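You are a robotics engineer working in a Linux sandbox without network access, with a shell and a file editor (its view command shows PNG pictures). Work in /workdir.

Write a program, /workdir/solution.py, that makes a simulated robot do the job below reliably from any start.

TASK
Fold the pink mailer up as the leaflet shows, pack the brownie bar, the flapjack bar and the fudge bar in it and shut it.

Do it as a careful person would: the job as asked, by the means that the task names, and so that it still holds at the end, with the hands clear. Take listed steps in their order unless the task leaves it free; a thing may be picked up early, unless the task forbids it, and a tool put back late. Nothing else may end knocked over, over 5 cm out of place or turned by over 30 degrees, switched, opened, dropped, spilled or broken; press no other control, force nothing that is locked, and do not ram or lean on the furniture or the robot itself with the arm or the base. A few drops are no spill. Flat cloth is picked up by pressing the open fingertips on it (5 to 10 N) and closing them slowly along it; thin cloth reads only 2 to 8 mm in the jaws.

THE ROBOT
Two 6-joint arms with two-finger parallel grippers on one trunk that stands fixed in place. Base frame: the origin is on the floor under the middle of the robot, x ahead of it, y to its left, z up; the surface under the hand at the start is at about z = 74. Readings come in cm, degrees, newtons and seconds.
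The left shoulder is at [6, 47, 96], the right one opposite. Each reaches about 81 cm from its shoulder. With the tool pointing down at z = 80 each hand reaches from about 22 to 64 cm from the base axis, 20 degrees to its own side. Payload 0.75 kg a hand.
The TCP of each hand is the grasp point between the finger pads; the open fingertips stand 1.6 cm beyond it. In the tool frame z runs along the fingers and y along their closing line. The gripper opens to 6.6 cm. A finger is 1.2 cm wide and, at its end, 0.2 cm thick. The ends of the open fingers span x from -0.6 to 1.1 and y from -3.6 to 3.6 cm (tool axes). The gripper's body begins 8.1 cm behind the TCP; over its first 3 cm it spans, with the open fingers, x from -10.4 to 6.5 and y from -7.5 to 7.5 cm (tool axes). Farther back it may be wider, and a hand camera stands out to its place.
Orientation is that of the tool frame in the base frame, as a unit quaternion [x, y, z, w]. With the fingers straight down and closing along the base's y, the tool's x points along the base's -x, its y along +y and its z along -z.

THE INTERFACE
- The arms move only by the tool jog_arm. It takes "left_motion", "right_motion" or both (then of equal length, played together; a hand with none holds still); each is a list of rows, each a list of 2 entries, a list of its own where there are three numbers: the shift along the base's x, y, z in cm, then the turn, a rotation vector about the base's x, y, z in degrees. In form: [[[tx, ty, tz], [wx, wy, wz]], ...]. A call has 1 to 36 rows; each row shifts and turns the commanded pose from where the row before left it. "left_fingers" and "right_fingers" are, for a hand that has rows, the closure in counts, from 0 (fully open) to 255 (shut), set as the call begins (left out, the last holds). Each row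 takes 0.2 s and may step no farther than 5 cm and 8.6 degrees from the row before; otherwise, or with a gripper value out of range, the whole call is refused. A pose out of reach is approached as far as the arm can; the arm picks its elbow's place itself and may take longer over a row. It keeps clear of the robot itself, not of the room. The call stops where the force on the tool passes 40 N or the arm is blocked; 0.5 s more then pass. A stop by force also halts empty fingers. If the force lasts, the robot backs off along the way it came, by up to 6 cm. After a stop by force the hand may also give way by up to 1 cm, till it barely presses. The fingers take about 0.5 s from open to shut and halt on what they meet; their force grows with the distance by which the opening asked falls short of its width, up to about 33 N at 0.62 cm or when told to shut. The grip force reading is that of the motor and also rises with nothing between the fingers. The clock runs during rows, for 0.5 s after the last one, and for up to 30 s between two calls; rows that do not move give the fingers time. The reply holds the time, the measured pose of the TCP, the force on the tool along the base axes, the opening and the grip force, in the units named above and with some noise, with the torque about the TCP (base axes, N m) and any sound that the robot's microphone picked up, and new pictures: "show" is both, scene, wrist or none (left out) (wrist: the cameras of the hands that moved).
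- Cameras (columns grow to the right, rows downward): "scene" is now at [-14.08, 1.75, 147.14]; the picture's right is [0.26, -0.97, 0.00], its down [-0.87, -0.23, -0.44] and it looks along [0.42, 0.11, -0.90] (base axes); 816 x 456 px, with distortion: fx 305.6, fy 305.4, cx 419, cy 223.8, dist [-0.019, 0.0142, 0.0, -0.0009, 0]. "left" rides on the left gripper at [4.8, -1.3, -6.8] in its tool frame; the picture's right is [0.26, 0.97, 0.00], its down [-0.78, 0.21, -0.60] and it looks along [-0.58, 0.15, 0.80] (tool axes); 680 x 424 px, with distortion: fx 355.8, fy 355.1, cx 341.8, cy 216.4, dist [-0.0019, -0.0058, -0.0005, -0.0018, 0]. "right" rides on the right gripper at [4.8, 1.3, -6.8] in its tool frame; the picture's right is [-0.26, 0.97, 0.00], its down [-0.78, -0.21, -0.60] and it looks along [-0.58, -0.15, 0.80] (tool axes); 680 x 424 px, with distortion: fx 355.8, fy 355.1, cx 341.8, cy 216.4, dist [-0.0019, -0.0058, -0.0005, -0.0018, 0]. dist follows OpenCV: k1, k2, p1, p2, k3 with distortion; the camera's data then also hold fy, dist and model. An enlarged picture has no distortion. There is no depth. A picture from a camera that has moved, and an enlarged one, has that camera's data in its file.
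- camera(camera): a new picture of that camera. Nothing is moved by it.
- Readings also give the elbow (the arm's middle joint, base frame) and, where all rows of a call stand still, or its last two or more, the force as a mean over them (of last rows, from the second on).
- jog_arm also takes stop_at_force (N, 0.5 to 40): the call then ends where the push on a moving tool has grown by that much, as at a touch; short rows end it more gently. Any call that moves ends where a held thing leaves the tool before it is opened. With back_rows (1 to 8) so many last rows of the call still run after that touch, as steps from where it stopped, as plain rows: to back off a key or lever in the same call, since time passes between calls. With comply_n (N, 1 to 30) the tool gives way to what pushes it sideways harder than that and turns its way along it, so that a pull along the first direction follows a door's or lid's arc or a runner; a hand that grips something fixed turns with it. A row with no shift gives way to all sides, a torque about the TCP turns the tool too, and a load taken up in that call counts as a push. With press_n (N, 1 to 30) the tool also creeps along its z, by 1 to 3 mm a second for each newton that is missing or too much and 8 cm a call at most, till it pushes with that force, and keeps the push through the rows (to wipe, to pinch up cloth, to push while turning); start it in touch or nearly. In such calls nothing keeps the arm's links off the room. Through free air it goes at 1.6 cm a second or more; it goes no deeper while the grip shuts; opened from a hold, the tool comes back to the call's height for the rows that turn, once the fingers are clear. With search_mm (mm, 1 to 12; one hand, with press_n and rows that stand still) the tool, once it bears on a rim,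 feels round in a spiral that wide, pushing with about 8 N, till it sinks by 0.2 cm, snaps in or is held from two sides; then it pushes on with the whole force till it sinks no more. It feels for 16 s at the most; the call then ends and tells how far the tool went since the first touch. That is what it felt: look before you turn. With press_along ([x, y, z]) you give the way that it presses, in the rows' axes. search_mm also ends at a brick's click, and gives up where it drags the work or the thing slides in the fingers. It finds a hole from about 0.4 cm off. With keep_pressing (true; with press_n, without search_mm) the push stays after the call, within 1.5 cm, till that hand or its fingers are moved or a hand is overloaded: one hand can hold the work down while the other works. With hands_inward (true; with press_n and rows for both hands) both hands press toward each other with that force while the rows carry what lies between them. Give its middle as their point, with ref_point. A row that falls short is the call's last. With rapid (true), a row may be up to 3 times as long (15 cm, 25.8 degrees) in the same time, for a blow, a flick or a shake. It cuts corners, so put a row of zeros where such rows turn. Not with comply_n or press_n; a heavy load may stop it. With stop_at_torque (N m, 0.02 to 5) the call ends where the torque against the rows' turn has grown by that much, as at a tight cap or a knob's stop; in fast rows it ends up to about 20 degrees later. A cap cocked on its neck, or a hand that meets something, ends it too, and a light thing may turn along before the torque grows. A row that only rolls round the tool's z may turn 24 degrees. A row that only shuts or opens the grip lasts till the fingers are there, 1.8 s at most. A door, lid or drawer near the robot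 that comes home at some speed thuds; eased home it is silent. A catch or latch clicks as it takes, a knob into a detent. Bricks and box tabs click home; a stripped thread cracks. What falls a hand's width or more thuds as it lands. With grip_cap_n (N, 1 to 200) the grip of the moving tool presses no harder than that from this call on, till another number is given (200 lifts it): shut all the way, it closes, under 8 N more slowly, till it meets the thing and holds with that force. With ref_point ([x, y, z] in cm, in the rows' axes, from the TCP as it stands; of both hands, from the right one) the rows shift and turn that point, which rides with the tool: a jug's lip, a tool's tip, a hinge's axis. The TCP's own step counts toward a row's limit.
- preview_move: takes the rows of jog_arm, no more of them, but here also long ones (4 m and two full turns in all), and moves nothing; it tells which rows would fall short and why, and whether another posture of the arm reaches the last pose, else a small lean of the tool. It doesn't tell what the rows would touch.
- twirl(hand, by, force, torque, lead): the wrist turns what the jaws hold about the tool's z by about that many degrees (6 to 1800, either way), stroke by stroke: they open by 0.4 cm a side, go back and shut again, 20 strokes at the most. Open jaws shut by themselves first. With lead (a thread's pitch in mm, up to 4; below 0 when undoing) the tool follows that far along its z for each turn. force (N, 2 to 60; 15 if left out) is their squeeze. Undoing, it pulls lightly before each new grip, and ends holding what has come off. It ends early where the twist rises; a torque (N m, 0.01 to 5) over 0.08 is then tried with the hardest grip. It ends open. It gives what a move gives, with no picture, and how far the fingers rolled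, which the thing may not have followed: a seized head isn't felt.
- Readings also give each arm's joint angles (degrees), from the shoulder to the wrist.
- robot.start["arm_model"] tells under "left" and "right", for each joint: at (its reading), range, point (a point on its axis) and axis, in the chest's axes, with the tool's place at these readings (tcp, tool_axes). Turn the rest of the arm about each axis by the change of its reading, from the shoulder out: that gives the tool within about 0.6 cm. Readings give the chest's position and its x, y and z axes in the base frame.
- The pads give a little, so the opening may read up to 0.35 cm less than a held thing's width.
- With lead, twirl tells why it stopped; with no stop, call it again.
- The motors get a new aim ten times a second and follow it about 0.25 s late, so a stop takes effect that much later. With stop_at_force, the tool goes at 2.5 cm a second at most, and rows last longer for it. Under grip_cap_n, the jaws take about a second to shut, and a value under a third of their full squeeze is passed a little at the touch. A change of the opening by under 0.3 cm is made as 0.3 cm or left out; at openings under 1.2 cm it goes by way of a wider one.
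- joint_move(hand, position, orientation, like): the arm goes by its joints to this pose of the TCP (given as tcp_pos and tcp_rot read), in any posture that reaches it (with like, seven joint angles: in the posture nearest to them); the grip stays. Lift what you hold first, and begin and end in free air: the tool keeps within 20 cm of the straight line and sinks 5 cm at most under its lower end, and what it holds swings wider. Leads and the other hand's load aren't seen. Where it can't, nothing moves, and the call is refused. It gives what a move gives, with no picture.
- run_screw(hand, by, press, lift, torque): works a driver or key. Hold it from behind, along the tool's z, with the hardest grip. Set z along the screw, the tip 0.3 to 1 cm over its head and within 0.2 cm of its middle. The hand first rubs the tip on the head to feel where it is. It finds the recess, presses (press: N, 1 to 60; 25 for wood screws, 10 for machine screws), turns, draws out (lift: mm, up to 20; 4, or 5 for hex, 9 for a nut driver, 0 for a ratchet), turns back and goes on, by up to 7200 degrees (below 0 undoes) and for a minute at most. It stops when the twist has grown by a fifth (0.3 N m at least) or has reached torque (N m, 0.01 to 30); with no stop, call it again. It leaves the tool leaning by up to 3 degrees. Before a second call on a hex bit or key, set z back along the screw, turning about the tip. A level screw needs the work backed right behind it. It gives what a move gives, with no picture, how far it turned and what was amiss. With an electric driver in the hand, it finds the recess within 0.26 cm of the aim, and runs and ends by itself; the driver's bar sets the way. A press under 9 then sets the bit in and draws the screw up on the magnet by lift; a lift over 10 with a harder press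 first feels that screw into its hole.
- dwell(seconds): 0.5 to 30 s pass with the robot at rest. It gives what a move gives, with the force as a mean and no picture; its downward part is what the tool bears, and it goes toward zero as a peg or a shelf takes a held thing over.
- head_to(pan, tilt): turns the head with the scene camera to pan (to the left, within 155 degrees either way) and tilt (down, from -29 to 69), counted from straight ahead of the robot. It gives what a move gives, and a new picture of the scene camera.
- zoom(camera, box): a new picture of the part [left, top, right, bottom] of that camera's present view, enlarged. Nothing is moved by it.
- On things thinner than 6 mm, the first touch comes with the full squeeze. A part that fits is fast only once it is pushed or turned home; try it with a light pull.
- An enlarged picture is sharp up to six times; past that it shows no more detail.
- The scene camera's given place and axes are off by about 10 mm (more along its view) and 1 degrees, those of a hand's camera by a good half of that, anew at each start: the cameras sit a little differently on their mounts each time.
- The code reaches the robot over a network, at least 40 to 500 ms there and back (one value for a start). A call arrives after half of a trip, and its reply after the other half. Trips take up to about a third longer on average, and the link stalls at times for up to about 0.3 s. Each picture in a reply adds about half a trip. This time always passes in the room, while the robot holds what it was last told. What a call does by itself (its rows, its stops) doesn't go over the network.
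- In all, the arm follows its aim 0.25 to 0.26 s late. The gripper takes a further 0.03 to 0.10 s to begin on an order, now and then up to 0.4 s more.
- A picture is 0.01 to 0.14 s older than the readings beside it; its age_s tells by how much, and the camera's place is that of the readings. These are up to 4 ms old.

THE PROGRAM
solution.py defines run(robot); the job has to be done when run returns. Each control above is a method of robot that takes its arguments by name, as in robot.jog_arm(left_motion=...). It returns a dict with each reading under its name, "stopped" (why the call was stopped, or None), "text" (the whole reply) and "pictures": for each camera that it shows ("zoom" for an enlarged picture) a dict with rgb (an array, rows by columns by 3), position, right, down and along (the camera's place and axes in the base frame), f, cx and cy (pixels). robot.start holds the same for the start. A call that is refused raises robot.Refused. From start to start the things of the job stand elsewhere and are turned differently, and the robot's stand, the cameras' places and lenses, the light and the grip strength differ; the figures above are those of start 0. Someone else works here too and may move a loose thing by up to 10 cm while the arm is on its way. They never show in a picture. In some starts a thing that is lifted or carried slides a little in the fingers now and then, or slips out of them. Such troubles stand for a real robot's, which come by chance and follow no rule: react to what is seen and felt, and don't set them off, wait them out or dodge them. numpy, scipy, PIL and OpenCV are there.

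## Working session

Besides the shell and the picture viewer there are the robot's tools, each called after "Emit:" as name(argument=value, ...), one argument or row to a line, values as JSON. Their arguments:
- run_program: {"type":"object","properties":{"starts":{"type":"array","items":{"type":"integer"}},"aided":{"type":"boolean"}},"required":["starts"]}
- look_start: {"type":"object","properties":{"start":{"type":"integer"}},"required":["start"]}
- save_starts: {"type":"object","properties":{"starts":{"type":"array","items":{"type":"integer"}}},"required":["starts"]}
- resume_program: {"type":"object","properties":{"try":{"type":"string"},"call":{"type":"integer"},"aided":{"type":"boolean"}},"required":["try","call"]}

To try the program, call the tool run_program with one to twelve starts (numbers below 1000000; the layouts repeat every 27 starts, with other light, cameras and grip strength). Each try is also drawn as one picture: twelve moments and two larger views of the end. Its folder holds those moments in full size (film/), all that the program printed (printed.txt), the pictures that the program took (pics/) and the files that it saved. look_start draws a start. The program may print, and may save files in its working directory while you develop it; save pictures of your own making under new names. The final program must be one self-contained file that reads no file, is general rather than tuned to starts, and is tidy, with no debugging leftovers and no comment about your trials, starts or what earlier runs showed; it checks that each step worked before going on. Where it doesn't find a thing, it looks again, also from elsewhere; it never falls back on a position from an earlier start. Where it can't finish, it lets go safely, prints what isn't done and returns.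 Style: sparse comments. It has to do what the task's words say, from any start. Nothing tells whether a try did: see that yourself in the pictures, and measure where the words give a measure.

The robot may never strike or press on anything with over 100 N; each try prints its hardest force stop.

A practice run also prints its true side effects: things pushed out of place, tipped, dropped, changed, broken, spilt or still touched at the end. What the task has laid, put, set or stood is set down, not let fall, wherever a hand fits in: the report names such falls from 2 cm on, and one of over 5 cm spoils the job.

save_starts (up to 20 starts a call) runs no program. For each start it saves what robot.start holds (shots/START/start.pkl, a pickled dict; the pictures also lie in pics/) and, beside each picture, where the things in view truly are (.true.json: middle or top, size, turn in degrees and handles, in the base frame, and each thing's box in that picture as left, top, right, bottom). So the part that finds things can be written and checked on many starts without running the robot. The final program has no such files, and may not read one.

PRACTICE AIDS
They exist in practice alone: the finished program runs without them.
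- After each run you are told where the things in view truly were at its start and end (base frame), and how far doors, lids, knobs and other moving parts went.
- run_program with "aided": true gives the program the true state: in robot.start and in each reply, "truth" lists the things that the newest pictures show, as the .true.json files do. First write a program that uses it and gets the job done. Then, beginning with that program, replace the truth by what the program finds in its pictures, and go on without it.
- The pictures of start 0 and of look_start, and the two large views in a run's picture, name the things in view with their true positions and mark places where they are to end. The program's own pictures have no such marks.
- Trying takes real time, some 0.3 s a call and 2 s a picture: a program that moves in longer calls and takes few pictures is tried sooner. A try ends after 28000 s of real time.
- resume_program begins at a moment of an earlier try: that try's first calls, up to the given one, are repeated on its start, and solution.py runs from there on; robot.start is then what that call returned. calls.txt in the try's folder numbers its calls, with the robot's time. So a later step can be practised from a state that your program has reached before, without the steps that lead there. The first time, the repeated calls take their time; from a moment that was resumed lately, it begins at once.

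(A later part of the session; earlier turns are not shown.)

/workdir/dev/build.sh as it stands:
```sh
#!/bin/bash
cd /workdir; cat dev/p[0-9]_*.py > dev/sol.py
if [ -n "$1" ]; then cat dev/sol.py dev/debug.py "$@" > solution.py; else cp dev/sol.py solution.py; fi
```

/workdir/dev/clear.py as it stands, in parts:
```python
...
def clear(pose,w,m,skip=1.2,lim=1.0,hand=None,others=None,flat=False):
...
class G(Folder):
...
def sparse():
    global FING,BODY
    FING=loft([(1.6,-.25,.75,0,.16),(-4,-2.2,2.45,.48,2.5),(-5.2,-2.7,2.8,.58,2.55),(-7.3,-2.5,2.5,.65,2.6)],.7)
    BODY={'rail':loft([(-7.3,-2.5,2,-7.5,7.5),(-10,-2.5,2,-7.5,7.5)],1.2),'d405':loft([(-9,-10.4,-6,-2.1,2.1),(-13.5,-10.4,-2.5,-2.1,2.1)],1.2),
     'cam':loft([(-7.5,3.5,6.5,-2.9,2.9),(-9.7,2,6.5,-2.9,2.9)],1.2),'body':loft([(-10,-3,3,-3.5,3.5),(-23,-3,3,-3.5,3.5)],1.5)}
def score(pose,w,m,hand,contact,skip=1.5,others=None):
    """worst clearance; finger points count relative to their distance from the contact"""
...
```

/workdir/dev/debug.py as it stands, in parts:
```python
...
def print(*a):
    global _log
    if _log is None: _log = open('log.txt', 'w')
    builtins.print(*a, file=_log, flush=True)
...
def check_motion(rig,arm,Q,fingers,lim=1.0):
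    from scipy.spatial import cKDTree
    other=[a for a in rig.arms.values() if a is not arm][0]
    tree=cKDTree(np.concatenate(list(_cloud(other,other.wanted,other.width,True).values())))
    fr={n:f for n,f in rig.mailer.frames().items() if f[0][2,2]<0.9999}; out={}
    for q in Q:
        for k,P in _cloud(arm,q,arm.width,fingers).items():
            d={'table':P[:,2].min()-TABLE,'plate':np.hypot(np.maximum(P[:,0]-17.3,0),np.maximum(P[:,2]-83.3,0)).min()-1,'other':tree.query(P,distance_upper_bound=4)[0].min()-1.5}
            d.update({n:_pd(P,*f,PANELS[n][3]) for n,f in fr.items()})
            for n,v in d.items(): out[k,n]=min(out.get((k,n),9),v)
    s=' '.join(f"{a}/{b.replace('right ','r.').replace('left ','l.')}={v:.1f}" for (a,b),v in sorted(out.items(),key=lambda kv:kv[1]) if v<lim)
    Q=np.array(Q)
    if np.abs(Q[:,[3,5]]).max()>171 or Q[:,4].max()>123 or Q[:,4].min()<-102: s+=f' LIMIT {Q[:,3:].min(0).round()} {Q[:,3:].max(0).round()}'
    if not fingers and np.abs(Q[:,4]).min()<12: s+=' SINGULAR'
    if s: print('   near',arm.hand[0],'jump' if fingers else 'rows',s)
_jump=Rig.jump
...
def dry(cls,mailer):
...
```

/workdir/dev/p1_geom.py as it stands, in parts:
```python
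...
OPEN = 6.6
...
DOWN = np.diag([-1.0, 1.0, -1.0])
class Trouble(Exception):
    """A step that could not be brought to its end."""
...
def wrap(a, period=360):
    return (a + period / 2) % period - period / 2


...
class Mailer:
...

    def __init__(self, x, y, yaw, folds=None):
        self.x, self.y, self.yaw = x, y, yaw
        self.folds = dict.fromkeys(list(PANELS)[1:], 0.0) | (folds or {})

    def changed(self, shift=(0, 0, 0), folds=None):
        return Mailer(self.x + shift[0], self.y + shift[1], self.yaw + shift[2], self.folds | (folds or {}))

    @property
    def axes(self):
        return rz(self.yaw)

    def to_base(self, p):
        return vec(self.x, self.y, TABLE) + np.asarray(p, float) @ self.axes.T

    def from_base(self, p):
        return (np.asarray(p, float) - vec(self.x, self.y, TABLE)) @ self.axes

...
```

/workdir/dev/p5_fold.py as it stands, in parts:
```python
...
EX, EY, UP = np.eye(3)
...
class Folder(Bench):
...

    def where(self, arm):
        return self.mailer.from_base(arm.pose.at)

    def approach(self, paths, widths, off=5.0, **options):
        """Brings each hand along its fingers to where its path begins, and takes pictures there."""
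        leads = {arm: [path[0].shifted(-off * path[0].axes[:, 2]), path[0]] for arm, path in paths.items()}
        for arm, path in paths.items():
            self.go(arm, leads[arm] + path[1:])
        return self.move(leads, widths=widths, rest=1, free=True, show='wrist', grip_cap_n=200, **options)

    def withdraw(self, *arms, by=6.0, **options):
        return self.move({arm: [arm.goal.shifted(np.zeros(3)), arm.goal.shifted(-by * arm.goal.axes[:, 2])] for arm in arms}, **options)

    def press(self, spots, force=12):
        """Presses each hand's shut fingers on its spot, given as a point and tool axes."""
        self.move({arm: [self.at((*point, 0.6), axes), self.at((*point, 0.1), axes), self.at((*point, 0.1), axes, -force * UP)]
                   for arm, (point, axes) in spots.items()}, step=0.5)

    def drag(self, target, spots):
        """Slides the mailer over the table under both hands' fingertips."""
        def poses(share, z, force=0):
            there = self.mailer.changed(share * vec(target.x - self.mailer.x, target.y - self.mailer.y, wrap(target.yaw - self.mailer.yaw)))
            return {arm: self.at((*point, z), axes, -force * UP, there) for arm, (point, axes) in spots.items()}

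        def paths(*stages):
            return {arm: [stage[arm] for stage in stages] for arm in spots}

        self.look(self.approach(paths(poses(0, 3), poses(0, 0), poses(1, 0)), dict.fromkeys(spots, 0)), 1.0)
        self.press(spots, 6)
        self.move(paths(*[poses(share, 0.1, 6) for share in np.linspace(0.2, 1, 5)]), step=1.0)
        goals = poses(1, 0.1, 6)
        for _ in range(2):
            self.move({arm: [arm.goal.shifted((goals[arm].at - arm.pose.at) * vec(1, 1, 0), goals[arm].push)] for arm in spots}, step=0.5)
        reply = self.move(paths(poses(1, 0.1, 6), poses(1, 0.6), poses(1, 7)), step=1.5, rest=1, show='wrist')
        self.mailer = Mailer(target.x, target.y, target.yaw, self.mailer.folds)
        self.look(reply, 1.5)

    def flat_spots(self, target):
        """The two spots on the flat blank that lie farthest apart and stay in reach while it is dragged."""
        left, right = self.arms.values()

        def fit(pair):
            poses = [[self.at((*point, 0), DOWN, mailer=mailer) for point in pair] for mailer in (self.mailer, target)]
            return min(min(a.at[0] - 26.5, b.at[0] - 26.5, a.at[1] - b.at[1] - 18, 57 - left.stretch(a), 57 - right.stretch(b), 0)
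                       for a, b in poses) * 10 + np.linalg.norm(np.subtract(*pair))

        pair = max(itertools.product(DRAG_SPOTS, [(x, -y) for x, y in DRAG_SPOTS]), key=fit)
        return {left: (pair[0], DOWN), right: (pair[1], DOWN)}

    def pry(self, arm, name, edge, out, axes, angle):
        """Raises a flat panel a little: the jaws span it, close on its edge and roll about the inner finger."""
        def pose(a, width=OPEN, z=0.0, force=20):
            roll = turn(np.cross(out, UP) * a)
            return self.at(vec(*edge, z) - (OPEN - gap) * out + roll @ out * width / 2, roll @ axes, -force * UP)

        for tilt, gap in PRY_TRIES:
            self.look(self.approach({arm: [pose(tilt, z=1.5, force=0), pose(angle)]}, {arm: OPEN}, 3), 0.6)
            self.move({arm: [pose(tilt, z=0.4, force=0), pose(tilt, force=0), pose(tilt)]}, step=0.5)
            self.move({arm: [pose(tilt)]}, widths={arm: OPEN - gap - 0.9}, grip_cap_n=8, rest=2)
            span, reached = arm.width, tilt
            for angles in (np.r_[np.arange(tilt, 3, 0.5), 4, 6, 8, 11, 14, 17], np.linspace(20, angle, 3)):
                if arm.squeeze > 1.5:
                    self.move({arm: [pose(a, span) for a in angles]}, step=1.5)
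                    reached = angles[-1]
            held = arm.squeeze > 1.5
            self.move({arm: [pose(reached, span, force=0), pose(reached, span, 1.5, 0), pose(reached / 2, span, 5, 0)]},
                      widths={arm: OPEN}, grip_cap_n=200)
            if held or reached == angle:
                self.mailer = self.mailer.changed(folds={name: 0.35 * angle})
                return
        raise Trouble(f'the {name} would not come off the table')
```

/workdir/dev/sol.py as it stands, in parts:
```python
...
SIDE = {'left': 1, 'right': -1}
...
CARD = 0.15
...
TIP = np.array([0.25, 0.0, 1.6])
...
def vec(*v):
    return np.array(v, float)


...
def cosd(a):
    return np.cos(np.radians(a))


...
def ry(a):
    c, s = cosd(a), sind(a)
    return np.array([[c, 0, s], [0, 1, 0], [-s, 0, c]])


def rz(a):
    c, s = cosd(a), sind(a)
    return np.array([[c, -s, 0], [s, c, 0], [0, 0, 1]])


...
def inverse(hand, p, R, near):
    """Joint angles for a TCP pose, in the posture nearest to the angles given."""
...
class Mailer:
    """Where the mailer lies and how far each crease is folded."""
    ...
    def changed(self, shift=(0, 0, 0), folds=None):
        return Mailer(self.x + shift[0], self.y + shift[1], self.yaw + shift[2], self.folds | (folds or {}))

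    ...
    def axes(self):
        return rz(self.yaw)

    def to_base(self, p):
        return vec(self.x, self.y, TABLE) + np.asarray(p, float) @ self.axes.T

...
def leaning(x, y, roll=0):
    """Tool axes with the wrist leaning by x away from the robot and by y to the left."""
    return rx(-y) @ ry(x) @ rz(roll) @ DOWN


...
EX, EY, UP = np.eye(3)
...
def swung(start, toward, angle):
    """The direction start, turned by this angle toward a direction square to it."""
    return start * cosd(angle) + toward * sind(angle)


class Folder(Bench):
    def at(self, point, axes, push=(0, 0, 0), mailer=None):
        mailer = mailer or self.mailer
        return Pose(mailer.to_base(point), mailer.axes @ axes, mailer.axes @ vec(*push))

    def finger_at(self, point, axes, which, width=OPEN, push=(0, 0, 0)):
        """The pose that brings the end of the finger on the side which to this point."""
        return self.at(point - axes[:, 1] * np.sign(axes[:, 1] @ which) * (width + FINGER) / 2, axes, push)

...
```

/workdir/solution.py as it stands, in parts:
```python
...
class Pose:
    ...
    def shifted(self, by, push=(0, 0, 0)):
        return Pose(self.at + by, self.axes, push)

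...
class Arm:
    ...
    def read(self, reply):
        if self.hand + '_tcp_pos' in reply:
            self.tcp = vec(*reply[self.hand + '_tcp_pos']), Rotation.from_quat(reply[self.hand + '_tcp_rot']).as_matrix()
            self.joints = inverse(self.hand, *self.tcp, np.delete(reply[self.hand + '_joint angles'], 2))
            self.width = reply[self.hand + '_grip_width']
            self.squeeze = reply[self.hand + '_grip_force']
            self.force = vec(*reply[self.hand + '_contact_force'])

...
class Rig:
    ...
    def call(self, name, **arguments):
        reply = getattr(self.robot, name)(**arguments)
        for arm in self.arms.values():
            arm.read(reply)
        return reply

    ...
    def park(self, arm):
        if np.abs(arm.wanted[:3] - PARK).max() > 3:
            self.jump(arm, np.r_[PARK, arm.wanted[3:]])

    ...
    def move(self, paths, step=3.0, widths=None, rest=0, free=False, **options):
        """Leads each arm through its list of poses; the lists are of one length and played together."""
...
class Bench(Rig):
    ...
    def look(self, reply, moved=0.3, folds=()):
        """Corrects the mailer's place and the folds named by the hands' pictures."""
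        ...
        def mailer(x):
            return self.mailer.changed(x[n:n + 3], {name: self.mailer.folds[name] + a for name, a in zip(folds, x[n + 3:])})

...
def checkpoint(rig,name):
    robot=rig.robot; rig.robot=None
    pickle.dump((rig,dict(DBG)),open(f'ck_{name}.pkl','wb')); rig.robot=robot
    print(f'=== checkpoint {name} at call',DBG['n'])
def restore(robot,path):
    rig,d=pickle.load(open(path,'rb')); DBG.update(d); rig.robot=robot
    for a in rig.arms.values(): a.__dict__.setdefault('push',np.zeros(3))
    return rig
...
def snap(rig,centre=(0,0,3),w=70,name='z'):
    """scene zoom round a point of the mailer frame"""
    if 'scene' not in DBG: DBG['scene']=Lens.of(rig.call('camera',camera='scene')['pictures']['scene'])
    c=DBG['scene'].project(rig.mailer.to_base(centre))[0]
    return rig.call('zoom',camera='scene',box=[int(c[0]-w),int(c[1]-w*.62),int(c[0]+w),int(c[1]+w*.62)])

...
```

View /tmp/m.png

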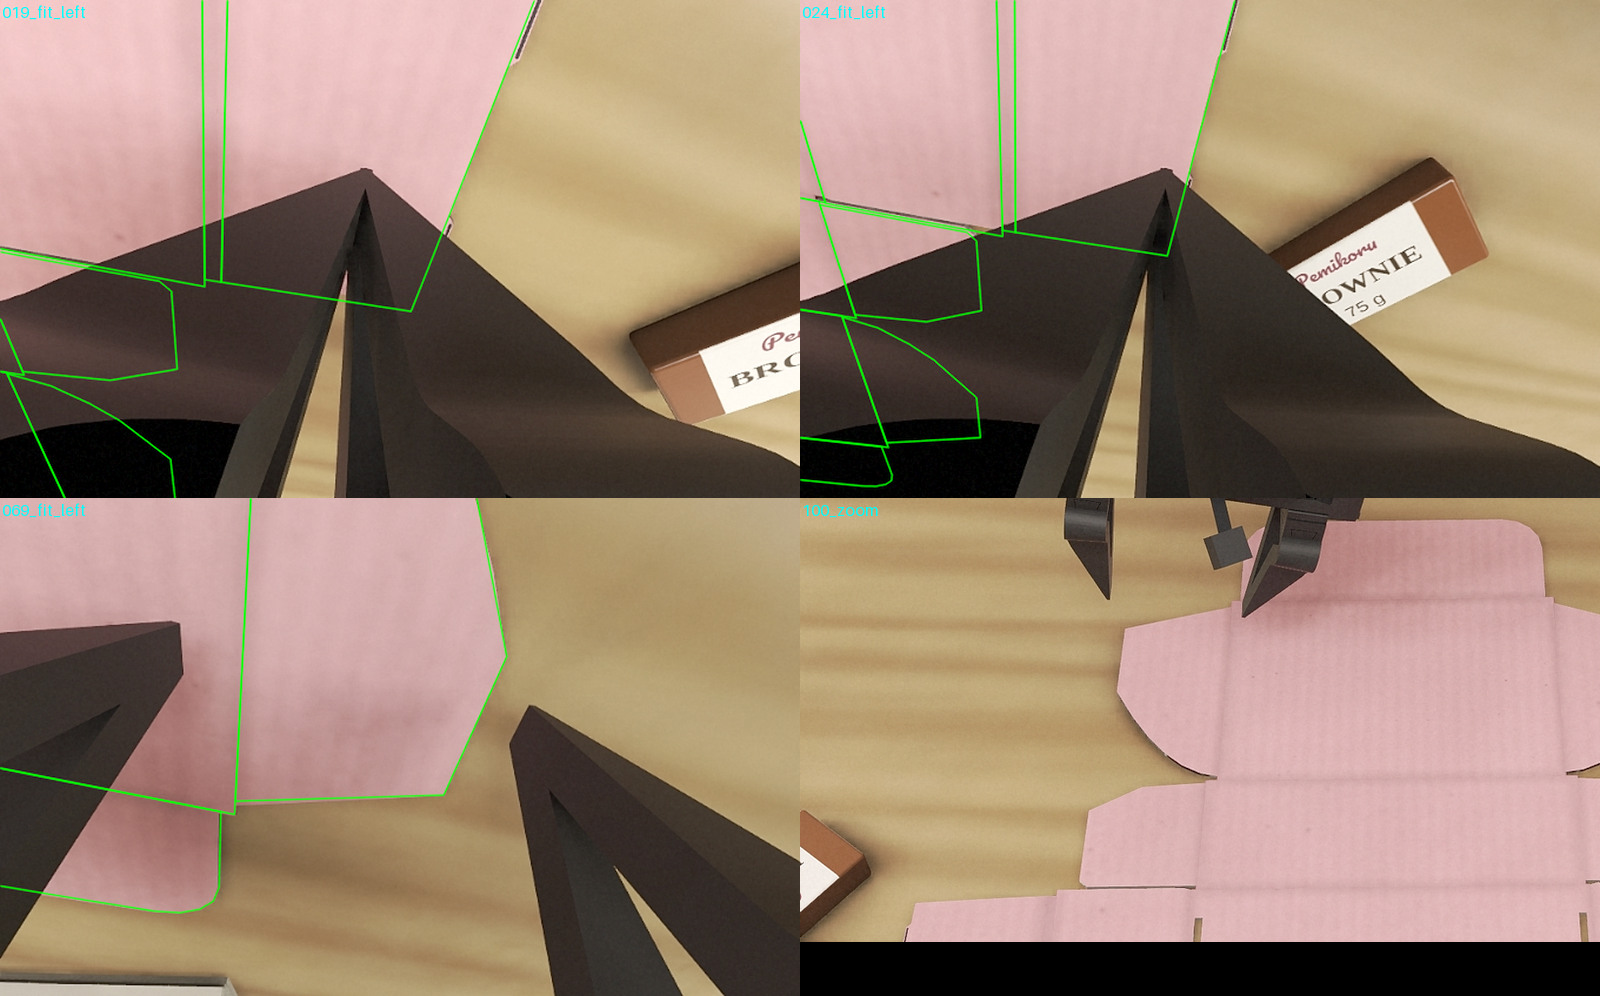

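```bash
cd /workdir
cat > /tmp/t.py <<'E'
import clear
from clear import *
sparse()
def best(ms,hand,Xs,Ys,z=0.1,w=0,pitches=range(-45,16,10),leans=range(0,49,12),rolls=range(-180,180,30),n=8):
    s=SIDE[hand]; res=[]
    for X,Y,a,b,r in itertools.product(Xs,Ys,pitches,leans,rolls):
        A=leaning(a,s*b,s*r)
        if A[2,2]>-cosd(50): continue
        v=9
        for m in ms:
            p=G(m).at((X,s*Y,z),A); v=min(v,score(p,w,m,hand,p.at))
            if v<-0.2: break
        else:
            q=inverse(hand,p.at-p.axes@TIP,p.axes,vec(45,10,80,0,60,0)); res.append((round(v,2),X,Y,a,b,r,q[3:].round().tolist()))
    for r in sorted(res,reverse=True)[:n]: print(r)
    print()
best([Mailer(26.5,3,8,{'back':B}) for B in (112,100,88,75,60,45)],'right',(-2,0,2),(6.5,8),n=12)
best([Mailer(37,0,0,{'back':B}) for B in (160,145,130,115,100,85)],'right',(-4,0,4),(13,15),n=8,pitches=(-30,-15,0),leans=(15,30,45))
E
time dev/py /tmp/t.py
```

```text
(np.float64(0.36), -2, 8, -5, 48, 0, [124.0, 35.0, -72.0])
(np.float64(0.12), -2, 6.5, -5, 48, 0, [124.0, 33.0, -70.0])
(np.float64(-0.02), 0, 8, -15, 48, 0, [-33.0, -34.0, 90.0])
(np.float64(-0.02), 0, 6.5, -15, 48, 0, [-32.0, -32.0, 91.0])
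(np.float64(-0.1), 2, 8, -35, 36, 0, [29.0, -30.0, 39.0])
(np.float64(-0.1), 0, 8, -15, 36, 30, [-39.0, -15.0, 126.0])
(np.float64(-0.13), 0, 8, -15, 48, -90, [-33.0, -34.0, -0.0])
(np.float64(-0.18), 2, 8, -25, 36, 90, [3.0, -20.0, 148.0])

(np.float64(1.37), 0, 15, 0, 45, -120, [-89.0, -38.0, 7.0])
(np.float64(1.37), -4, 15, 0, 45, -120, [-79.0, -38.0, -2.0])
(np.float64(1.37), -4, 15, -15, 45, -90, [-38.0, -36.0, -4.0])
(np.float64(1.35), -4, 15, -15, 45, -60, [-39.0, -36.0, 26.0])
(np.float64(1.19), -4, 15, -15, 45, -30, [-39.0, -36.0, 57.0])
(np.float64(1.18), 0, 15, 0, 45, -30, [90.0, 38.0, -83.0])
(np.float64(1.18), 0, 15, 0, 45, -150, [-89.0, -38.0, -24.0])
(np.float64(1.18), 0, 15, -15, 45, -120, [-49.0, -34.0, -26.0])

real	0m9.445s
user	0m9.210s
sys	0m0.179s
```

```bash
cd /workdir; cat > /tmp/t.py <<'E'
from clear import *
def behind(B,u,y): return vec(6.1,y,CARD/2)+u*swung(EX,UP,B)+0.2*swung(EX,UP,B-90)
m=Mailer(26.5,3,8); g=G(m); s=1
def sc(B,u,y,a,t,r,w,wing=15):
    mm=m.changed(folds={'back':B,'left wing':wing}); A=ry(-B)@rz(-s*a)@leaning(0,s*(90-t),r)
    p=g.finger_at(behind(B,u,y*s),A,swung(EX,UP,B-90),w); return p,mm
for W in ((12,9,10,5,28,0,6.6),(20,7.8,8.5,12,22,0,6.6),(35,7,8.2,20,12,0,6.6),(55,5.7,8.2,20,3,0,6.6),(75,5.5,8.2,20,0,0,4),(90,5.5,8.2,20,0,0,4),(108,5.5,8.2,20,0,0,4)):
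    p,mm=sc(*W); print(W,p.axes[:,2],clear(p,W[-1],mm,hand='left')[0])
E
dev/py /tmp/t.py; cat /tmp/g3.py | head -40
```

```text
(12, 9, 10, 5, 28, 0, 6.6) [ 0.1 -0.9 -0.5] reach 34.7 q[112.  51. -80.] f+/l.wing=-0.1
(20, 7.8, 8.5, 12, 22, 0, 6.6) [ 0.1 -0.9 -0.4] reach 34.8 q[111.  55. -89.] f+/l.wing=-0.1 f+/lid=0.9
(35, 7, 8.2, 20, 12, 0, 6.6) [-0.  -0.9 -0.4] reach 34.4 q[ 106.   61. -104.] f+/l.wing=-0.0 f+/lid=0.4 f+/l.back ear=0.4 f+/back=0.5
(55, 5.7, 8.2, 20, 3, 0, 6.6) [-0.  -1.  -0.3] reach 31.6 q[-68. -66.  50.] f+/l.back ear=0.1 f+/back=0.2 f+/l.wing=0.2 f+/lid=0.4
(75, 5.5, 8.2, 20, 0, 0, 4) [ 0.  -0.9 -0.3] reach 29.7 q[-60. -65.  26.] f+/l.back ear=0.2 f+/back=0.2 f+/l.wing=0.3 f+/lid=0.5
(90, 5.5, 8.2, 20, 0, 0, 4) [ 0.1 -0.9 -0.3] reach 27.2 q[-48. -65.   5.] f+/l.back ear=0.2 f+/back=0.2 f+/l.wing=0.3 f+/lid=0.5
(108, 5.5, 8.2, 20, 0, 0, 4) [ 0.2 -0.9 -0.3] reach 25.2 q[-32. -71. -19.] rail/plate=-0.8 f+/l.back ear=0.2 f+/back=0.2 f+/l.wing=0.3 f+/lid=0.5
import sys,pickle,time; sys.path.insert(0,'dev')
from sol import *
np.set_printoptions(precision=2,suppress=True,linewidth=200)
data=pickle.load(open('/tmp/cal2.pkl','rb'))
for mode in (0,1,2):
  for h in SIDE:
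    mount,L=data[h]
    def lens(x,l,e=np.zeros(6)):
        q,pts,px,nm,g,p0,R0=l
        p,R=forward(h,q+x[:6]+(mode>0)*x[12:18]*g+(mode>1)*x[18:24]*np.tanh(g/0.03))[:2]
        p=p+e[:3];R=turn(e[3:])@R
        c=vec(0,0,1.0)
        Q=turn(x[6:9]); m=mount.placed(c+Q@(mount.position-c)+x[9:12],Q@mount.axes)
        return m.placed(p+R@m.position,R@m.axes)
    def miss(x,l,e=np.zeros(6)): return ((lens(x,l,e).project(l[1])-l[2])*l[3]).sum(1)
    def res(x): return np.r_[np.concatenate([miss(x,l)/3 for l in L]),x[:6]/4,x[6:9]/1,x[9:12]/0.1,x[12:18]/vec(1,.3,.3,3,3,3),x[18:]/1]
    x=least_squares(res,np.zeros(24),loss='soft_l1').x
    print(mode,h,x[:6],'mount',x[6:12],'sag',x[12:18],'play',x[18:],'rms',np.sqrt(np.mean(np.concatenate([miss(x,l) for l in L])**2)))
    E=[least_squares(lambda e:np.r_[miss(x,l,e),e[:3]/.3,e[3:]/.7],np.zeros(6),loss='soft_l1').x for l in L]
    print('  ',np.std(E,0),np.abs(E).max(0))
    if mode==2:
        for l,e in zip(L,E): print('     ',l[0].round(0),e,np.std(miss(x,l,e)).round(2))
```

```bash
cd /workdir; cat > /tmp/t.py <<'E'
import clear
from clear import *
sparse()
def behind(B,u,y): return vec(6.1,y,CARD/2)+u*swung(EX,UP,B)+0.25*swung(EX,UP,B-90)
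m=Mailer(36,0,0); g=G(m)
for B in (45,55,70,90,110,130,145,160):
    mm=m.changed(folds={'back':B,'left wing':15,'front':10}); res=[]
    for a,b,r in itertools.product(range(-30,61,15),(0,15,30,45,55,65,75),range(-120,91,30)):
        p=g.at(behind(B,5.5,8.2),leaning(a,b,r)); res.append((round(float(score(p,0,mm,'left',p.at)),2),a,b,r))
    print(B,sorted(res,reverse=True)[:5])
E
time dev/py /tmp/t.py
```

```text
45 [(1.74, -30, 0, -120), (1.71, -30, 0, 60), (1.71, -30, 0, -60), (1.7, -30, 0, -90), (1.66, -30, 0, 90)]
55 [(1.07, -30, 0, -90), (1.02, -30, 0, 90), (0.93, -30, 0, -120), (0.89, -30, 0, 60), (0.89, -30, 0, 0)]
70 [(0.02, -30, 0, -90), (-0.02, -30, 0, 90), (-0.21, 30, 65, -60), (-0.22, 30, 55, -60), (-0.26, -30, 45, 90)]
90 [(0.46, 45, 65, -120), (0.42, 45, 75, -120), (0.4, 45, 65, -90), (0.39, 30, 75, -90), (0.39, 30, 65, -90)]
110 [(1.31, 30, 30, -90), (1.28, 45, 65, -120), (1.28, 30, 15, 90), (1.27, 30, 30, 90), (1.26, 30, 30, 60)]
130 [(2.0, 30, 30, 90), (2.0, 30, 30, 60), (2.0, 30, 30, 30), (2.0, 30, 30, 0), (2.0, 30, 30, -30)]
145 [(2.0, 30, 30, 90), (2.0, 30, 30, 60), (2.0, 30, 30, 30), (2.0, 30, 30, 0), (2.0, 30, 30, -30)]
160 [(2.0, 30, 30, 90), (2.0, 30, 30, 60), (2.0, 30, 30, 30), (2.0, 30, 30, 0), (2.0, 30, 30, -30)]
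real	0m8.958s
user	0m9.066s
sys	0m0.072s
```

```bash
cd /workdir; cat > /tmp/t.py <<'E'
import clear
from clear import *
sparse()
def behind(B,u,y): return vec(6.1,y,CARD/2)+u*swung(EX,UP,B)+0.25*swung(EX,UP,B-90)
m=Mailer(36,0,0); g=G(m)
for u in (5.8,8):
  for B in (45,55,70,90):
    mm=m.changed(folds={'back':B,'left wing':15,'front':10}); n=swung(EX,UP,B-90)
    for w in (0,6.6):
      res=[]
      for a,t,r in itertools.product(range(10,81,10),(10,20,30,40),range(-180,180,20)):
        A=ry(-B)@rz(-a)@leaning(0,90+t,r)
        if A[2,2]>0.1: continue
        p=g.finger_at(behind(B,u,8.2),A,-n,w); res.append((round(float(score(p,w,mm,'left',mm.to_base(behind(B,u,8.2)))),2),a,t,r))
      print(u,B,w,sorted(res,reverse=True)[:4])
E
time dev/py /tmp/t.py
```

```text
5.8 45 0 [(-0.25, 40, 10, -80), (-0.37, 40, 10, -20), (-0.4, 40, 10, -120), (-0.41, 40, 10, -60)]
5.8 45 6.6 [(-0.18, 30, 10, -80), (-0.29, 20, 10, -80), (-0.38, 30, 10, -60), (-0.61, 50, 10, -100)]
5.8 55 0 [(-0.14, 40, 20, 20), (-0.25, 40, 10, -80), (-0.29, 30, 20, 0), (-0.31, 50, 10, -80)]
5.8 55 6.6 [(-0.12, 20, 20, -80), (-0.18, 30, 10, -80), (-0.28, 40, 10, -60), (-0.28, 10, 20, -80)]
5.8 70 0 [(0.6, 30, 30, 0), (0.18, 40, 30, -180), (0.17, 30, 30, -20), (0.1, 30, 30, -60)]
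5.8 70 6.6 [(0.1, 20, 30, -60), (0.06, 40, 20, 20), (-0.02, 20, 20, 100), (-0.07, 40, 20, -160)]
5.8 90 0 [(1.3, 20, 40, 0), (1.24, 30, 40, 0), (1.21, 20, 40, -20), (1.05, 40, 40, -180)]
5.8 90 6.6 [(0.73, 50, 30, -160), (0.66, 50, 30, 20), (0.63, 50, 30, -180), (0.63, 40, 30, 0)]
8 45 0 [(-0.25, 40, 10, -80), (-0.35, 30, 10, -140), (-0.37, 40, 10, -20), (-0.37, 40, 10, -140)]
8 45 6.6 [(-0.37, 30, 10, -80), (-0.37, 20, 10, -80), (-0.39, 10, 10, -80), (-0.4, 20, 10, -60)]
8 55 0 [(0.17, 20, 20, 0), (-0.04, 30, 20, 0), (-0.1, 30, 20, 20), (-0.13, 30, 20, -160)]
8 55 6.6 [(-0.34, 40, 10, -80), (-0.37, 50, 10, -100), (-0.37, 40, 10, -140), (-0.37, 30, 10, -80)]
8 70 0 [(0.95, 20, 30, 0), (0.78, 20, 30, 20), (0.63, 30, 30, -160), (0.54, 10, 30, 20)]
8 70 6.6 [(0.45, 10, 30, 100), (0.35, 20, 30, -80), (0.34, 10, 30, -80), (0.22, 20, 30, 100)]
8 90 0 [(1.48, 20, 40, 0), (1.44, 30, 40, -160), (1.44, 20, 40, 20), (1.41, 10, 40, 0)]
8 90 6.6 [(1.14, 10, 30, 0), (0.95, 20, 30, 0), (0.87, 10, 40, -60), (0.84, 30, 40, -120)]
real	0m22.609s
user	0m22.703s
sys	0m0.047s
```

```bash
cd /workdir; python3 - <<'E'
p='dev/p5_fold.py'; s=open(p).read()
a=s.index("    def drag(self"); b=s.index("    def flat_spots")
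s=s[:a]+'''    def drag(self, target, spots):
        """Slides the mailer over the table under both hands' fingertips."""
        def poses(share, z, force=0):
            there = self.mailer.changed(share * self.mailer.way_to(target))
            return {arm: self.at((*point, z), axes, -force * UP, there) for arm, (point, axes) in spots.items()}

        def paths(*stages):
            return {arm: [stage[arm] for stage in stages] for arm in spots}

        self.look(self.approach(paths(poses(0, 9), poses(0, 0), poses(1, 0)), dict.fromkeys(spots, OPEN), 2), 1.0)
        for _ in range(4):
            self.move(paths(poses(0, 4)), widths=dict.fromkeys(spots, 0))
            self.press(spots, 10)
            self.move(paths(*[poses(share, 0.1, 10) for share in np.linspace(0.2, 1, 5)]), step=1.2)
            self.move(paths(poses(1, 0.1, 10), poses(1, 0.6), poses(1, 2)), step=1.5)
            reply = self.move(paths(poses(1, 9)), widths=dict.fromkeys(spots, OPEN), rest=1, show='wrist')
            self.mailer = self.mailer.changed(self.mailer.way_to(target))
            self.look(reply, 1.5)
            if np.abs(self.mailer.way_to(target) / vec(1.2, 1.5, 4)).max() < 1:
                return
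        raise Trouble('the mailer does not slide')

'''+s[b:]
s=s.replace("self.move({arm: [pose(a, span) for a in angles]}, step=1.5)","self.move({arm: [pose(a, span, force=np.interp(a, (8, 20), (20, 12))) for a in angles]}, step=1.5)")
open(p,'w').write(s)
p='dev/p1_geom.py'; s=open(p).read()
s=s.replace('''    @property
    def axes(self):''','''    def way_to(self, other):
        return vec(other.x - self.x, other.y - self.y, wrap(other.yaw - self.yaw))

    @property
    def axes(self):''')
open(p,'w').write(s)
E
cat > dev/p6_walls.py <<'E'


# ---------------------------------------------------------------- the front and back walls

def rest_after(angle, held=False):
    """Where a crease comes to rest after it has been bent this far."""
    return (0.63 if held else 0.55) * (angle - 8)


class Walls(Folder):

    def behind_back(self, angle, u, y, slant, tilt, width):
        """The left hand's lower finger behind the back wall, u from its crease, coming in from the side."""
        back = swung(EX, UP, angle - 90)
        point = vec(6.1, y, CARD / 2) + u * swung(EX, UP, angle) + 0.2 * back
        return self.finger_at(point, ry(-angle) @ rz(-slant) @ leaning(0, 90 + tilt), back, width)

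    def lift_back(self):
        left, right = self.arms.values()
        self.pry(left, 'left wing', (18.6, 14.35), EY, DOWN, 30)
        hold = (-2, -8), leaning(-5, -46)

        def scoop():
            return [self.finger_at(vec(18.6, y, z), leaning(0, 55), EY) for y, z in ((16.5, 2.5), (15.2, 0.25), (13.3, 0.25), (11, 0.35))]

        def lift():
            return [self.behind_back(*stage, OPEN) for stage in ((3, 11.5, 10, 0, -33), (12, 9, 9.3, 5, -28), (20, 7.8, 8.5, 12, -22),
                                                                 (35, 7, 8.2, 20, -12), (55, 5.7, 8.2, 20, -3))]

        def swing():
            return [self.behind_back(angle, 5.5, 8.2, 22, 0, 2.5) for angle in (65, 75, 85, 95, 104)]

        reply = self.approach({left: scoop() + lift() + swing(), right: [self.at((*hold[0], 2.5), hold[1])]}, {left: OPEN, right: 0})
        self.look(reply, 0.6, ['left wing'])
        self.press({right: hold})
        self.move({left: scoop()[1:]}, step=0.8)
        snap(self, (10, 5, 3))
        self.move({left: lift()[:3]}, step=0.8)
        snap(self, (10, 5, 3))
        self.move({left: lift()[3:]}, step=1.0)
        self.fold({'back': 55})
        snap(self, (10, 5, 3))
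        self.move({left: swing()}, step=1.2, widths={left: 2.5})
        self.fold({'back': 104})
        snap(self, (6, 5, 3))
        self.call('dwell', seconds=20)
        self.fold({'back': rest_after(104, True)})
        self.move({left: swing()[::-1][1:] + [self.behind_back(52, 5.7, 8.2, 22, 0, 2.5)]}, step=1.5)
        self.move({left: [self.behind_back(52, 5.7, 8.2, 22, -3, OPEN), self.behind_back(52, 9, 18, 22, -3, OPEN)]}, widths={left: OPEN})
        self.withdraw(right)
        snap(self, (6, 0, 3))

    def overbend_back(self):
        left, right = self.arms.values()
        hold = (-2, -14.5), leaning(-10, -45, 30)

        def pose(angle, y=8.2, u=5.7):
            return self.behind_back(angle, u, y, np.interp(angle, (55, 70, 120), (40, 30, 20)),
                                    np.interp(angle, (55, 70, 90, 120, 160), (20, 30, 40, 50, 55)), 0)

        def path():
            now = self.mailer.folds['back']
            return [pose(now - 5).shifted(-10 * pose(now - 5).axes[:, 2]), pose(now - 5)] + [pose(a) for a in np.linspace(now, 158, 11)]

        reply = self.approach({left: path(), right: [self.at((*hold[0], 2.5), hold[1])]}, {left: 0, right: 0}, 3)
        self.look(reply, 0.6, ['back'])
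        self.press({right: hold}, 18)
        arc = path()
        self.move({left: arc[:2]}, step=1.2)
        snap(self, (6, 0, 3))
        self.move({left: arc[2:8]}, step=1.2)
        snap(self, (6, 0, 3))
        self.move({left: arc[8:]}, step=1.2)
        snap(self, (0, 0, 3))
        self.call('dwell', seconds=15)
        self.move({left: [pose(a) for a in np.linspace(150, 85, 6)]}, step=1.5)
        self.fold({'back': 90})
        self.withdraw(left, right, by=10)
        snap(self, (6, 0, 3))
E
python3 - <<'E'
p='/workdir/dev/p5_fold.py'; s=open(p).read()
s=s.replace('''    def where(self, arm):''','''    def fold(self, angles):
        self.mailer = self.mailer.changed(folds=angles)

    def where(self, arm):''')
s=s.replace("self.mailer = self.mailer.changed(folds={name: 0.35 * angle})","self.fold({name: 0.35 * angle})")
open(p,'w').write(s)
E
cat > /tmp/e.py <<'E'
def steps(g):
    L,R=g.arms.values()
    g.lift_back()
    g.drag(Mailer(37,1,0),{L:((0,13),DOWN),R:((0,-13),DOWN)})
    g.park(R)
    checkpoint(g,'c')
    g.pry(L,'front',(-11.55,0),-EX,leaning(0,0,90),28)
    checkpoint(g,'d')
    g.overbend_back()
    checkpoint(g,'e')
def run(robot):
    g=restore(robot,'../034_start26/ck_a.pkl'); g.__class__=Walls
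    target=Mailer(26.5,3.5,8)
    g.drag(target,g.flat_spots(target)); g.park(g.arms['right'])
    checkpoint(g,'b')
    steps(g)
E
cat > dev/dry.sh <<'E'
#!/bin/bash
# dev/dry.sh 'python code using dry(...)': runs solution.py's classes offline
cd /workdir; dev/build.sh /tmp/e.py; (cat solution.py; echo; echo "checkpoint=lambda g,n:builtins.print('==',n)"; echo "$1") > /tmp/dry_run.py; cd /tmp; python3 /tmp/dry_run.py
E
chmod +x dev/dry.sh; dev/dry.sh "steps(dry(Walls,Mailer(26.5,3.5,8)))"
```

```text
   near l rows cam/plate=-0.2 d405/l.wing=0.3
   near l rows body/l.wing=0.0 d405/l.wing=0.0 d405/lid=0.0 rail/l.wing=0.0 body/lid=0.1 rail/lid=0.1 body/tuck=0.3
   near r rows d405/r.wing=0.0 rail/r.wing=0.1 rail/lid=0.6
   near l rows rail/l.wing=0.0 rail/lid=0.0 d405/lid=0.0 d405/tuck=0.1 body/lid=0.1 body/l.wing=0.2 d405/l.wing=0.2 body/tuck=0.3
   near r rows rail/r.wing=0.1
   near l rows body/lid=0.0 rail/lid=0.0 d405/tuck=0.1 body/tuck=0.2 rail/l.wing=0.4 body/l.wing=0.5
== c
== dTraceback (most recent call last):
  File "/tmp/dry_run.py", line 1056, in <module>
    steps(dry(Walls,Mailer(26.5,3.5,8)))
    ~~~~~^^^^^^^^^^^^^^^^^^^^^^^^^^^^^^^
  File "/tmp/dry_run.py", line 1046, in steps
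    g.overbend_back()
    ~~~~~~~~~~~~~~~^^
  File "/tmp/dry_run.py", line 873, in overbend_back
    reply = self.approach({left: path(), right: [self.at((*hold[0], 2.5), hold[1])]}, {left: 0, right: 0}, 3)
  File "/tmp/dry_run.py", line 742, in approach
    self.go(arm, leads[arm] + path[1:])
    ~~~~~~~^^^^^^^^^^^^^^^^^^^^^^^^^^^^
  File "/tmp/dry_run.py", line 571, in go
    joints = arm.posture_for(path)
  File "/tmp/dry_run.py", line 494, in posture_for
    true = self.joints_for(path[0], self.wanted) + self.errors[:6]
           ~~~~~~~~~~~~~~~^^^^^^^^^^^^^^^^^^^^^^
  File "/tmp/dry_run.py", line 480, in joints_for
    raise Trouble(f'the {self.hand} hand does not reach {pose.at.round(1)}')
sol_dbg.Trouble: the left hand does not reach [54.6 18.6 82.6]
```

```bash
cd /workdir; sed -i "s/Mailer(37,1,0)/Mailer(36.8,2,10)/" /tmp/e.py; python3 - <<'E'
p='/workdir/dev/debug.py'; s=open(p).read()
s=s.replace("""    if s: print('   near',arm.hand[0],'jump' if fingers else 'rows',s)""","""    import inspect
    if s: print('   near',arm.hand[0],'jump' if fingers else 'rows','<'.join(f.function for f in inspect.stack(0)[2:5] if f.function not in('run','steps','<module>')),f"B{rig.mailer.folds['back']:.0f}",s[:110])""")
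open(p,'w').write(s)
E
dev/dry.sh "steps(dry(Walls,Mailer(26.5,3.5,8)))"
```

```text
   near l rows press<drag B60 cam/plate=-0.2 d405/l.wing=0.3
   near l rows drag B60 d405/l.wing=0.0 rail/l.wing=0.0 body/l.wing=0.1 rail/lid=0.1 body/lid=0.1 d405/lid=0.2
   near r rows drag B60 rail/lid=0.0 d405/r.wing=0.0 body/r.wing=0.0 rail/r.wing=0.0
   near l rows drag B60 body/lid=0.0 rail/l.wing=0.0 body/l.wing=0.0 d405/l.wing=0.1 rail/lid=0.1 d405/lid=0.1 d405/tuck=0.4
   near r rows drag B60 rail/r.wing=0.0 body/r.wing=0.0 d405/r.wing=0.0 rail/lid=0.1
   near l rows drag B60 d405/lid=0.1 d405/tuck=0.2 rail/l.wing=0.3
   near r rows drag B60 rail/r.wing=0.4 rail/lid=0.5
== c
== d
   near l rows overbend_back B60 rail/l.wing=0.4
   near l rows overbend_back B60 rail/l.wing=0.0 d405/l.wing=0.2 body/l.wing=0.3 rail/lid=0.4
   near l rows overbend_back B60 rail/lid=0.0 cam/l.wing=0.0 body/l.wing=0.0 rail/l.wing=0.0
   near l rows overbend_back B60 d405/l.wing=0.0 rail/l.wing=0.0 cam/l.wing=0.0 rail/lid=0.1 body/l.wing=0.1
== e
```

```bash
cd /workdir; sed -i "s/{L:((0,13),DOWN),R:((0,-13),DOWN)}/{L:((3,20),DOWN),R:((0,-20),DOWN)}/" /tmp/e.py; dev/build.sh /tmp/e.py
```

```text
(no output)
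```

Emit:
resume_program(
  try="034_start26",
  call=65,
  aided=true,
)

```text
start 26: the program crashed; ended at 374 s after 96 calls; force stops 1, the hardest at 54 N; side effects: none; picture: runs/035_start26/film.png
truly, at the start (base frame, cm): pink mailer middle [31.5, -3.0, 74.1], turned -87.0 degrees; brownie bar middle [32.6, 32.6, 74.9], turned 144.0 degrees; pink mailer inside top [31.9, -2.9, 74.2], turned -87.0 degrees; flapjack bar middle [30.5, -34.2, 74.8], turned 31.0 degrees; fudge bar middle [51.3, -31.8, 74.8], turned 109.0 degrees; pink mailer left outer wall middle [30.9, 9.8, 74.1], turned to 0.0 degrees (shut 90.0, open 0.0); pink mailer left back ear middle [40.1, 9.5, 74.1], turned to 0.0 degrees (shut 90.0, open 0.0); pink mailer left wall top middle [30.7, 13.2, 74.1], turned to 0.0 degrees (shut 90.0, open 0.0); pink mailer left inner wall middle [30.6, 16.6, 74.1], turned to 0.0 degrees (shut 90.0, open 0.0); pink mailer back wall middle [40.8, -2.5, 74.1], turned to -0.0 degrees (shut 90.0, open 0.0); pink mailer left front ear middle [21.8, 8.6, 74.1], turned to -0.0 degrees (shut 90.0, open 0.0); pink mailer left lid wing middle [49.6, 9.1, 74.1], turned to 0.0 degrees (shut 90.0, open 0.0); pink mailer right inner wall middle [32.5, -22.6, 74.1], turned to 0.0 degrees (shut 90.0, open 0.0); pink mailer right wall top middle [32.3, -19.2, 74.1], turned to 0.0 degrees (shut 90.0, open 0.0); pink mailer front wall middle [22.3, -3.4, 74.1], turned to 0.0 degrees (shut 90.0, open 0.0); pink mailer right outer wall middle [32.2, -15.7, 74.1], turned to 0.0 degrees (shut 90.0, open 0.0)
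truly, at the end (base frame, cm): pink mailer middle [36.8, -12.7, 74.1], turned -74.0 degrees; brownie bar middle [32.6, 32.6, 74.9], turned 144.0 degrees; pink mailer inside top [37.2, -12.6, 74.2], turned -74.0 degrees; flapjack bar middle [30.5, -34.2, 74.8], turned 31.0 degrees; fudge bar middle [51.3, -31.8, 74.8], turned 109.0 degrees; pink mailer left wall top middle [32.2, 2.9, 74.1], turned to 0.4 degrees (shut 90.0, open 0.0); pink mailer left outer wall middle [33.2, -0.4, 74.1], turned to 0.2 degrees (shut 90.0, open 0.0); pink mailer left front ear middle [24.6, -3.7, 74.1], turned to -0.0 degrees (shut 90.0, open 0.0); pink mailer left inner wall middle [31.3, 6.1, 74.2], turned to 0.5 degrees (shut 90.0, open 0.0); pink mailer left back ear middle [41.8, 1.3, 75.6], turned to 0.4 degrees (shut 90.0, open 0.0); pink mailer front wall middle [27.9, -15.3, 74.1], turned to -0.0 degrees (shut 90.0, open 0.0); pink mailer back wall middle [45.3, -10.2, 75.7], turned to 29.5 degrees (shut 90.0, open 0.0); pink mailer left lid wing middle [49.9, 2.7, 80.5], turned to 9.2 degrees (shut 90.0, open 0.0); pink mailer lid middle [53.0, -8.0, 80.1], turned to -1.3 degrees (shut 90.0, open 0.0); pink mailer right front ear middle [31.4, -26.9, 74.1], turned to 0.0 degrees (shut 90.0, open 0.0); pink mailer right outer wall middle [40.4, -25.0, 74.1], turned to -0.0 degrees (shut 90.0, open 0.0)
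truly, parts that move: pink mailer left outer wall turns from 90 (shut) to 0 (open) degrees: 0 at the start, -1.3 to 2 on the way, 0.2 at the end; pink mailer left back ear turns from 90 (shut) to 0 (open) degrees: 0 at the start, 0 to 0.4 on the way, 0.4 at the end; pink mailer left wall top turns from 90 (shut) to 0 (open) degrees: 0 at the start, 0 to 0.4 on the way, 0.4 at the end; pink mailer left inner wall turns from 90 (shut) to 0 (open) degrees: 0 at the start, 0 to 0.5 on the way, 0.5 at the end; pink mailer back wall turns from 90 (shut) to 0 (open) degrees: -0 at the start, -0 to 74.1 on the way, 29.5 at the end; pink mailer left front ear turns from 90 (shut) to 0 (open) degrees: -0 at the start, -0.1 to 0.3 on the way, -0 at the end; pink mailer left lid wing turns from 90 (shut) to 0 (open) degrees: 0 at the start, 0 to 21.3 on the way, 9.2 at the end; pink mailer right inner wall turns from 90 (shut) to 0 (open) degrees: 0 at the start, -3.4 to 2.1 on the way, 1.1 at the end
Traceback (most recent call last):
  File "solution.py", line 1054, in run
    steps(g)
    ~~~~~^^^
  File "solution.py", line 1045, in steps
    g.pry(L,'front',(-11.55,0),-EX,leaning(0,0,90),28)
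    ~~~~~^^^^^^^^^^^^^^^^^^^^^^^^^^^^^^^^^^^^^^^^^^^^^
  File "solution.py", line 808, in pry
    raise Trouble(f'the {name} would not come off the table')
sol_dbg.Trouble: the front would not come off the table
```

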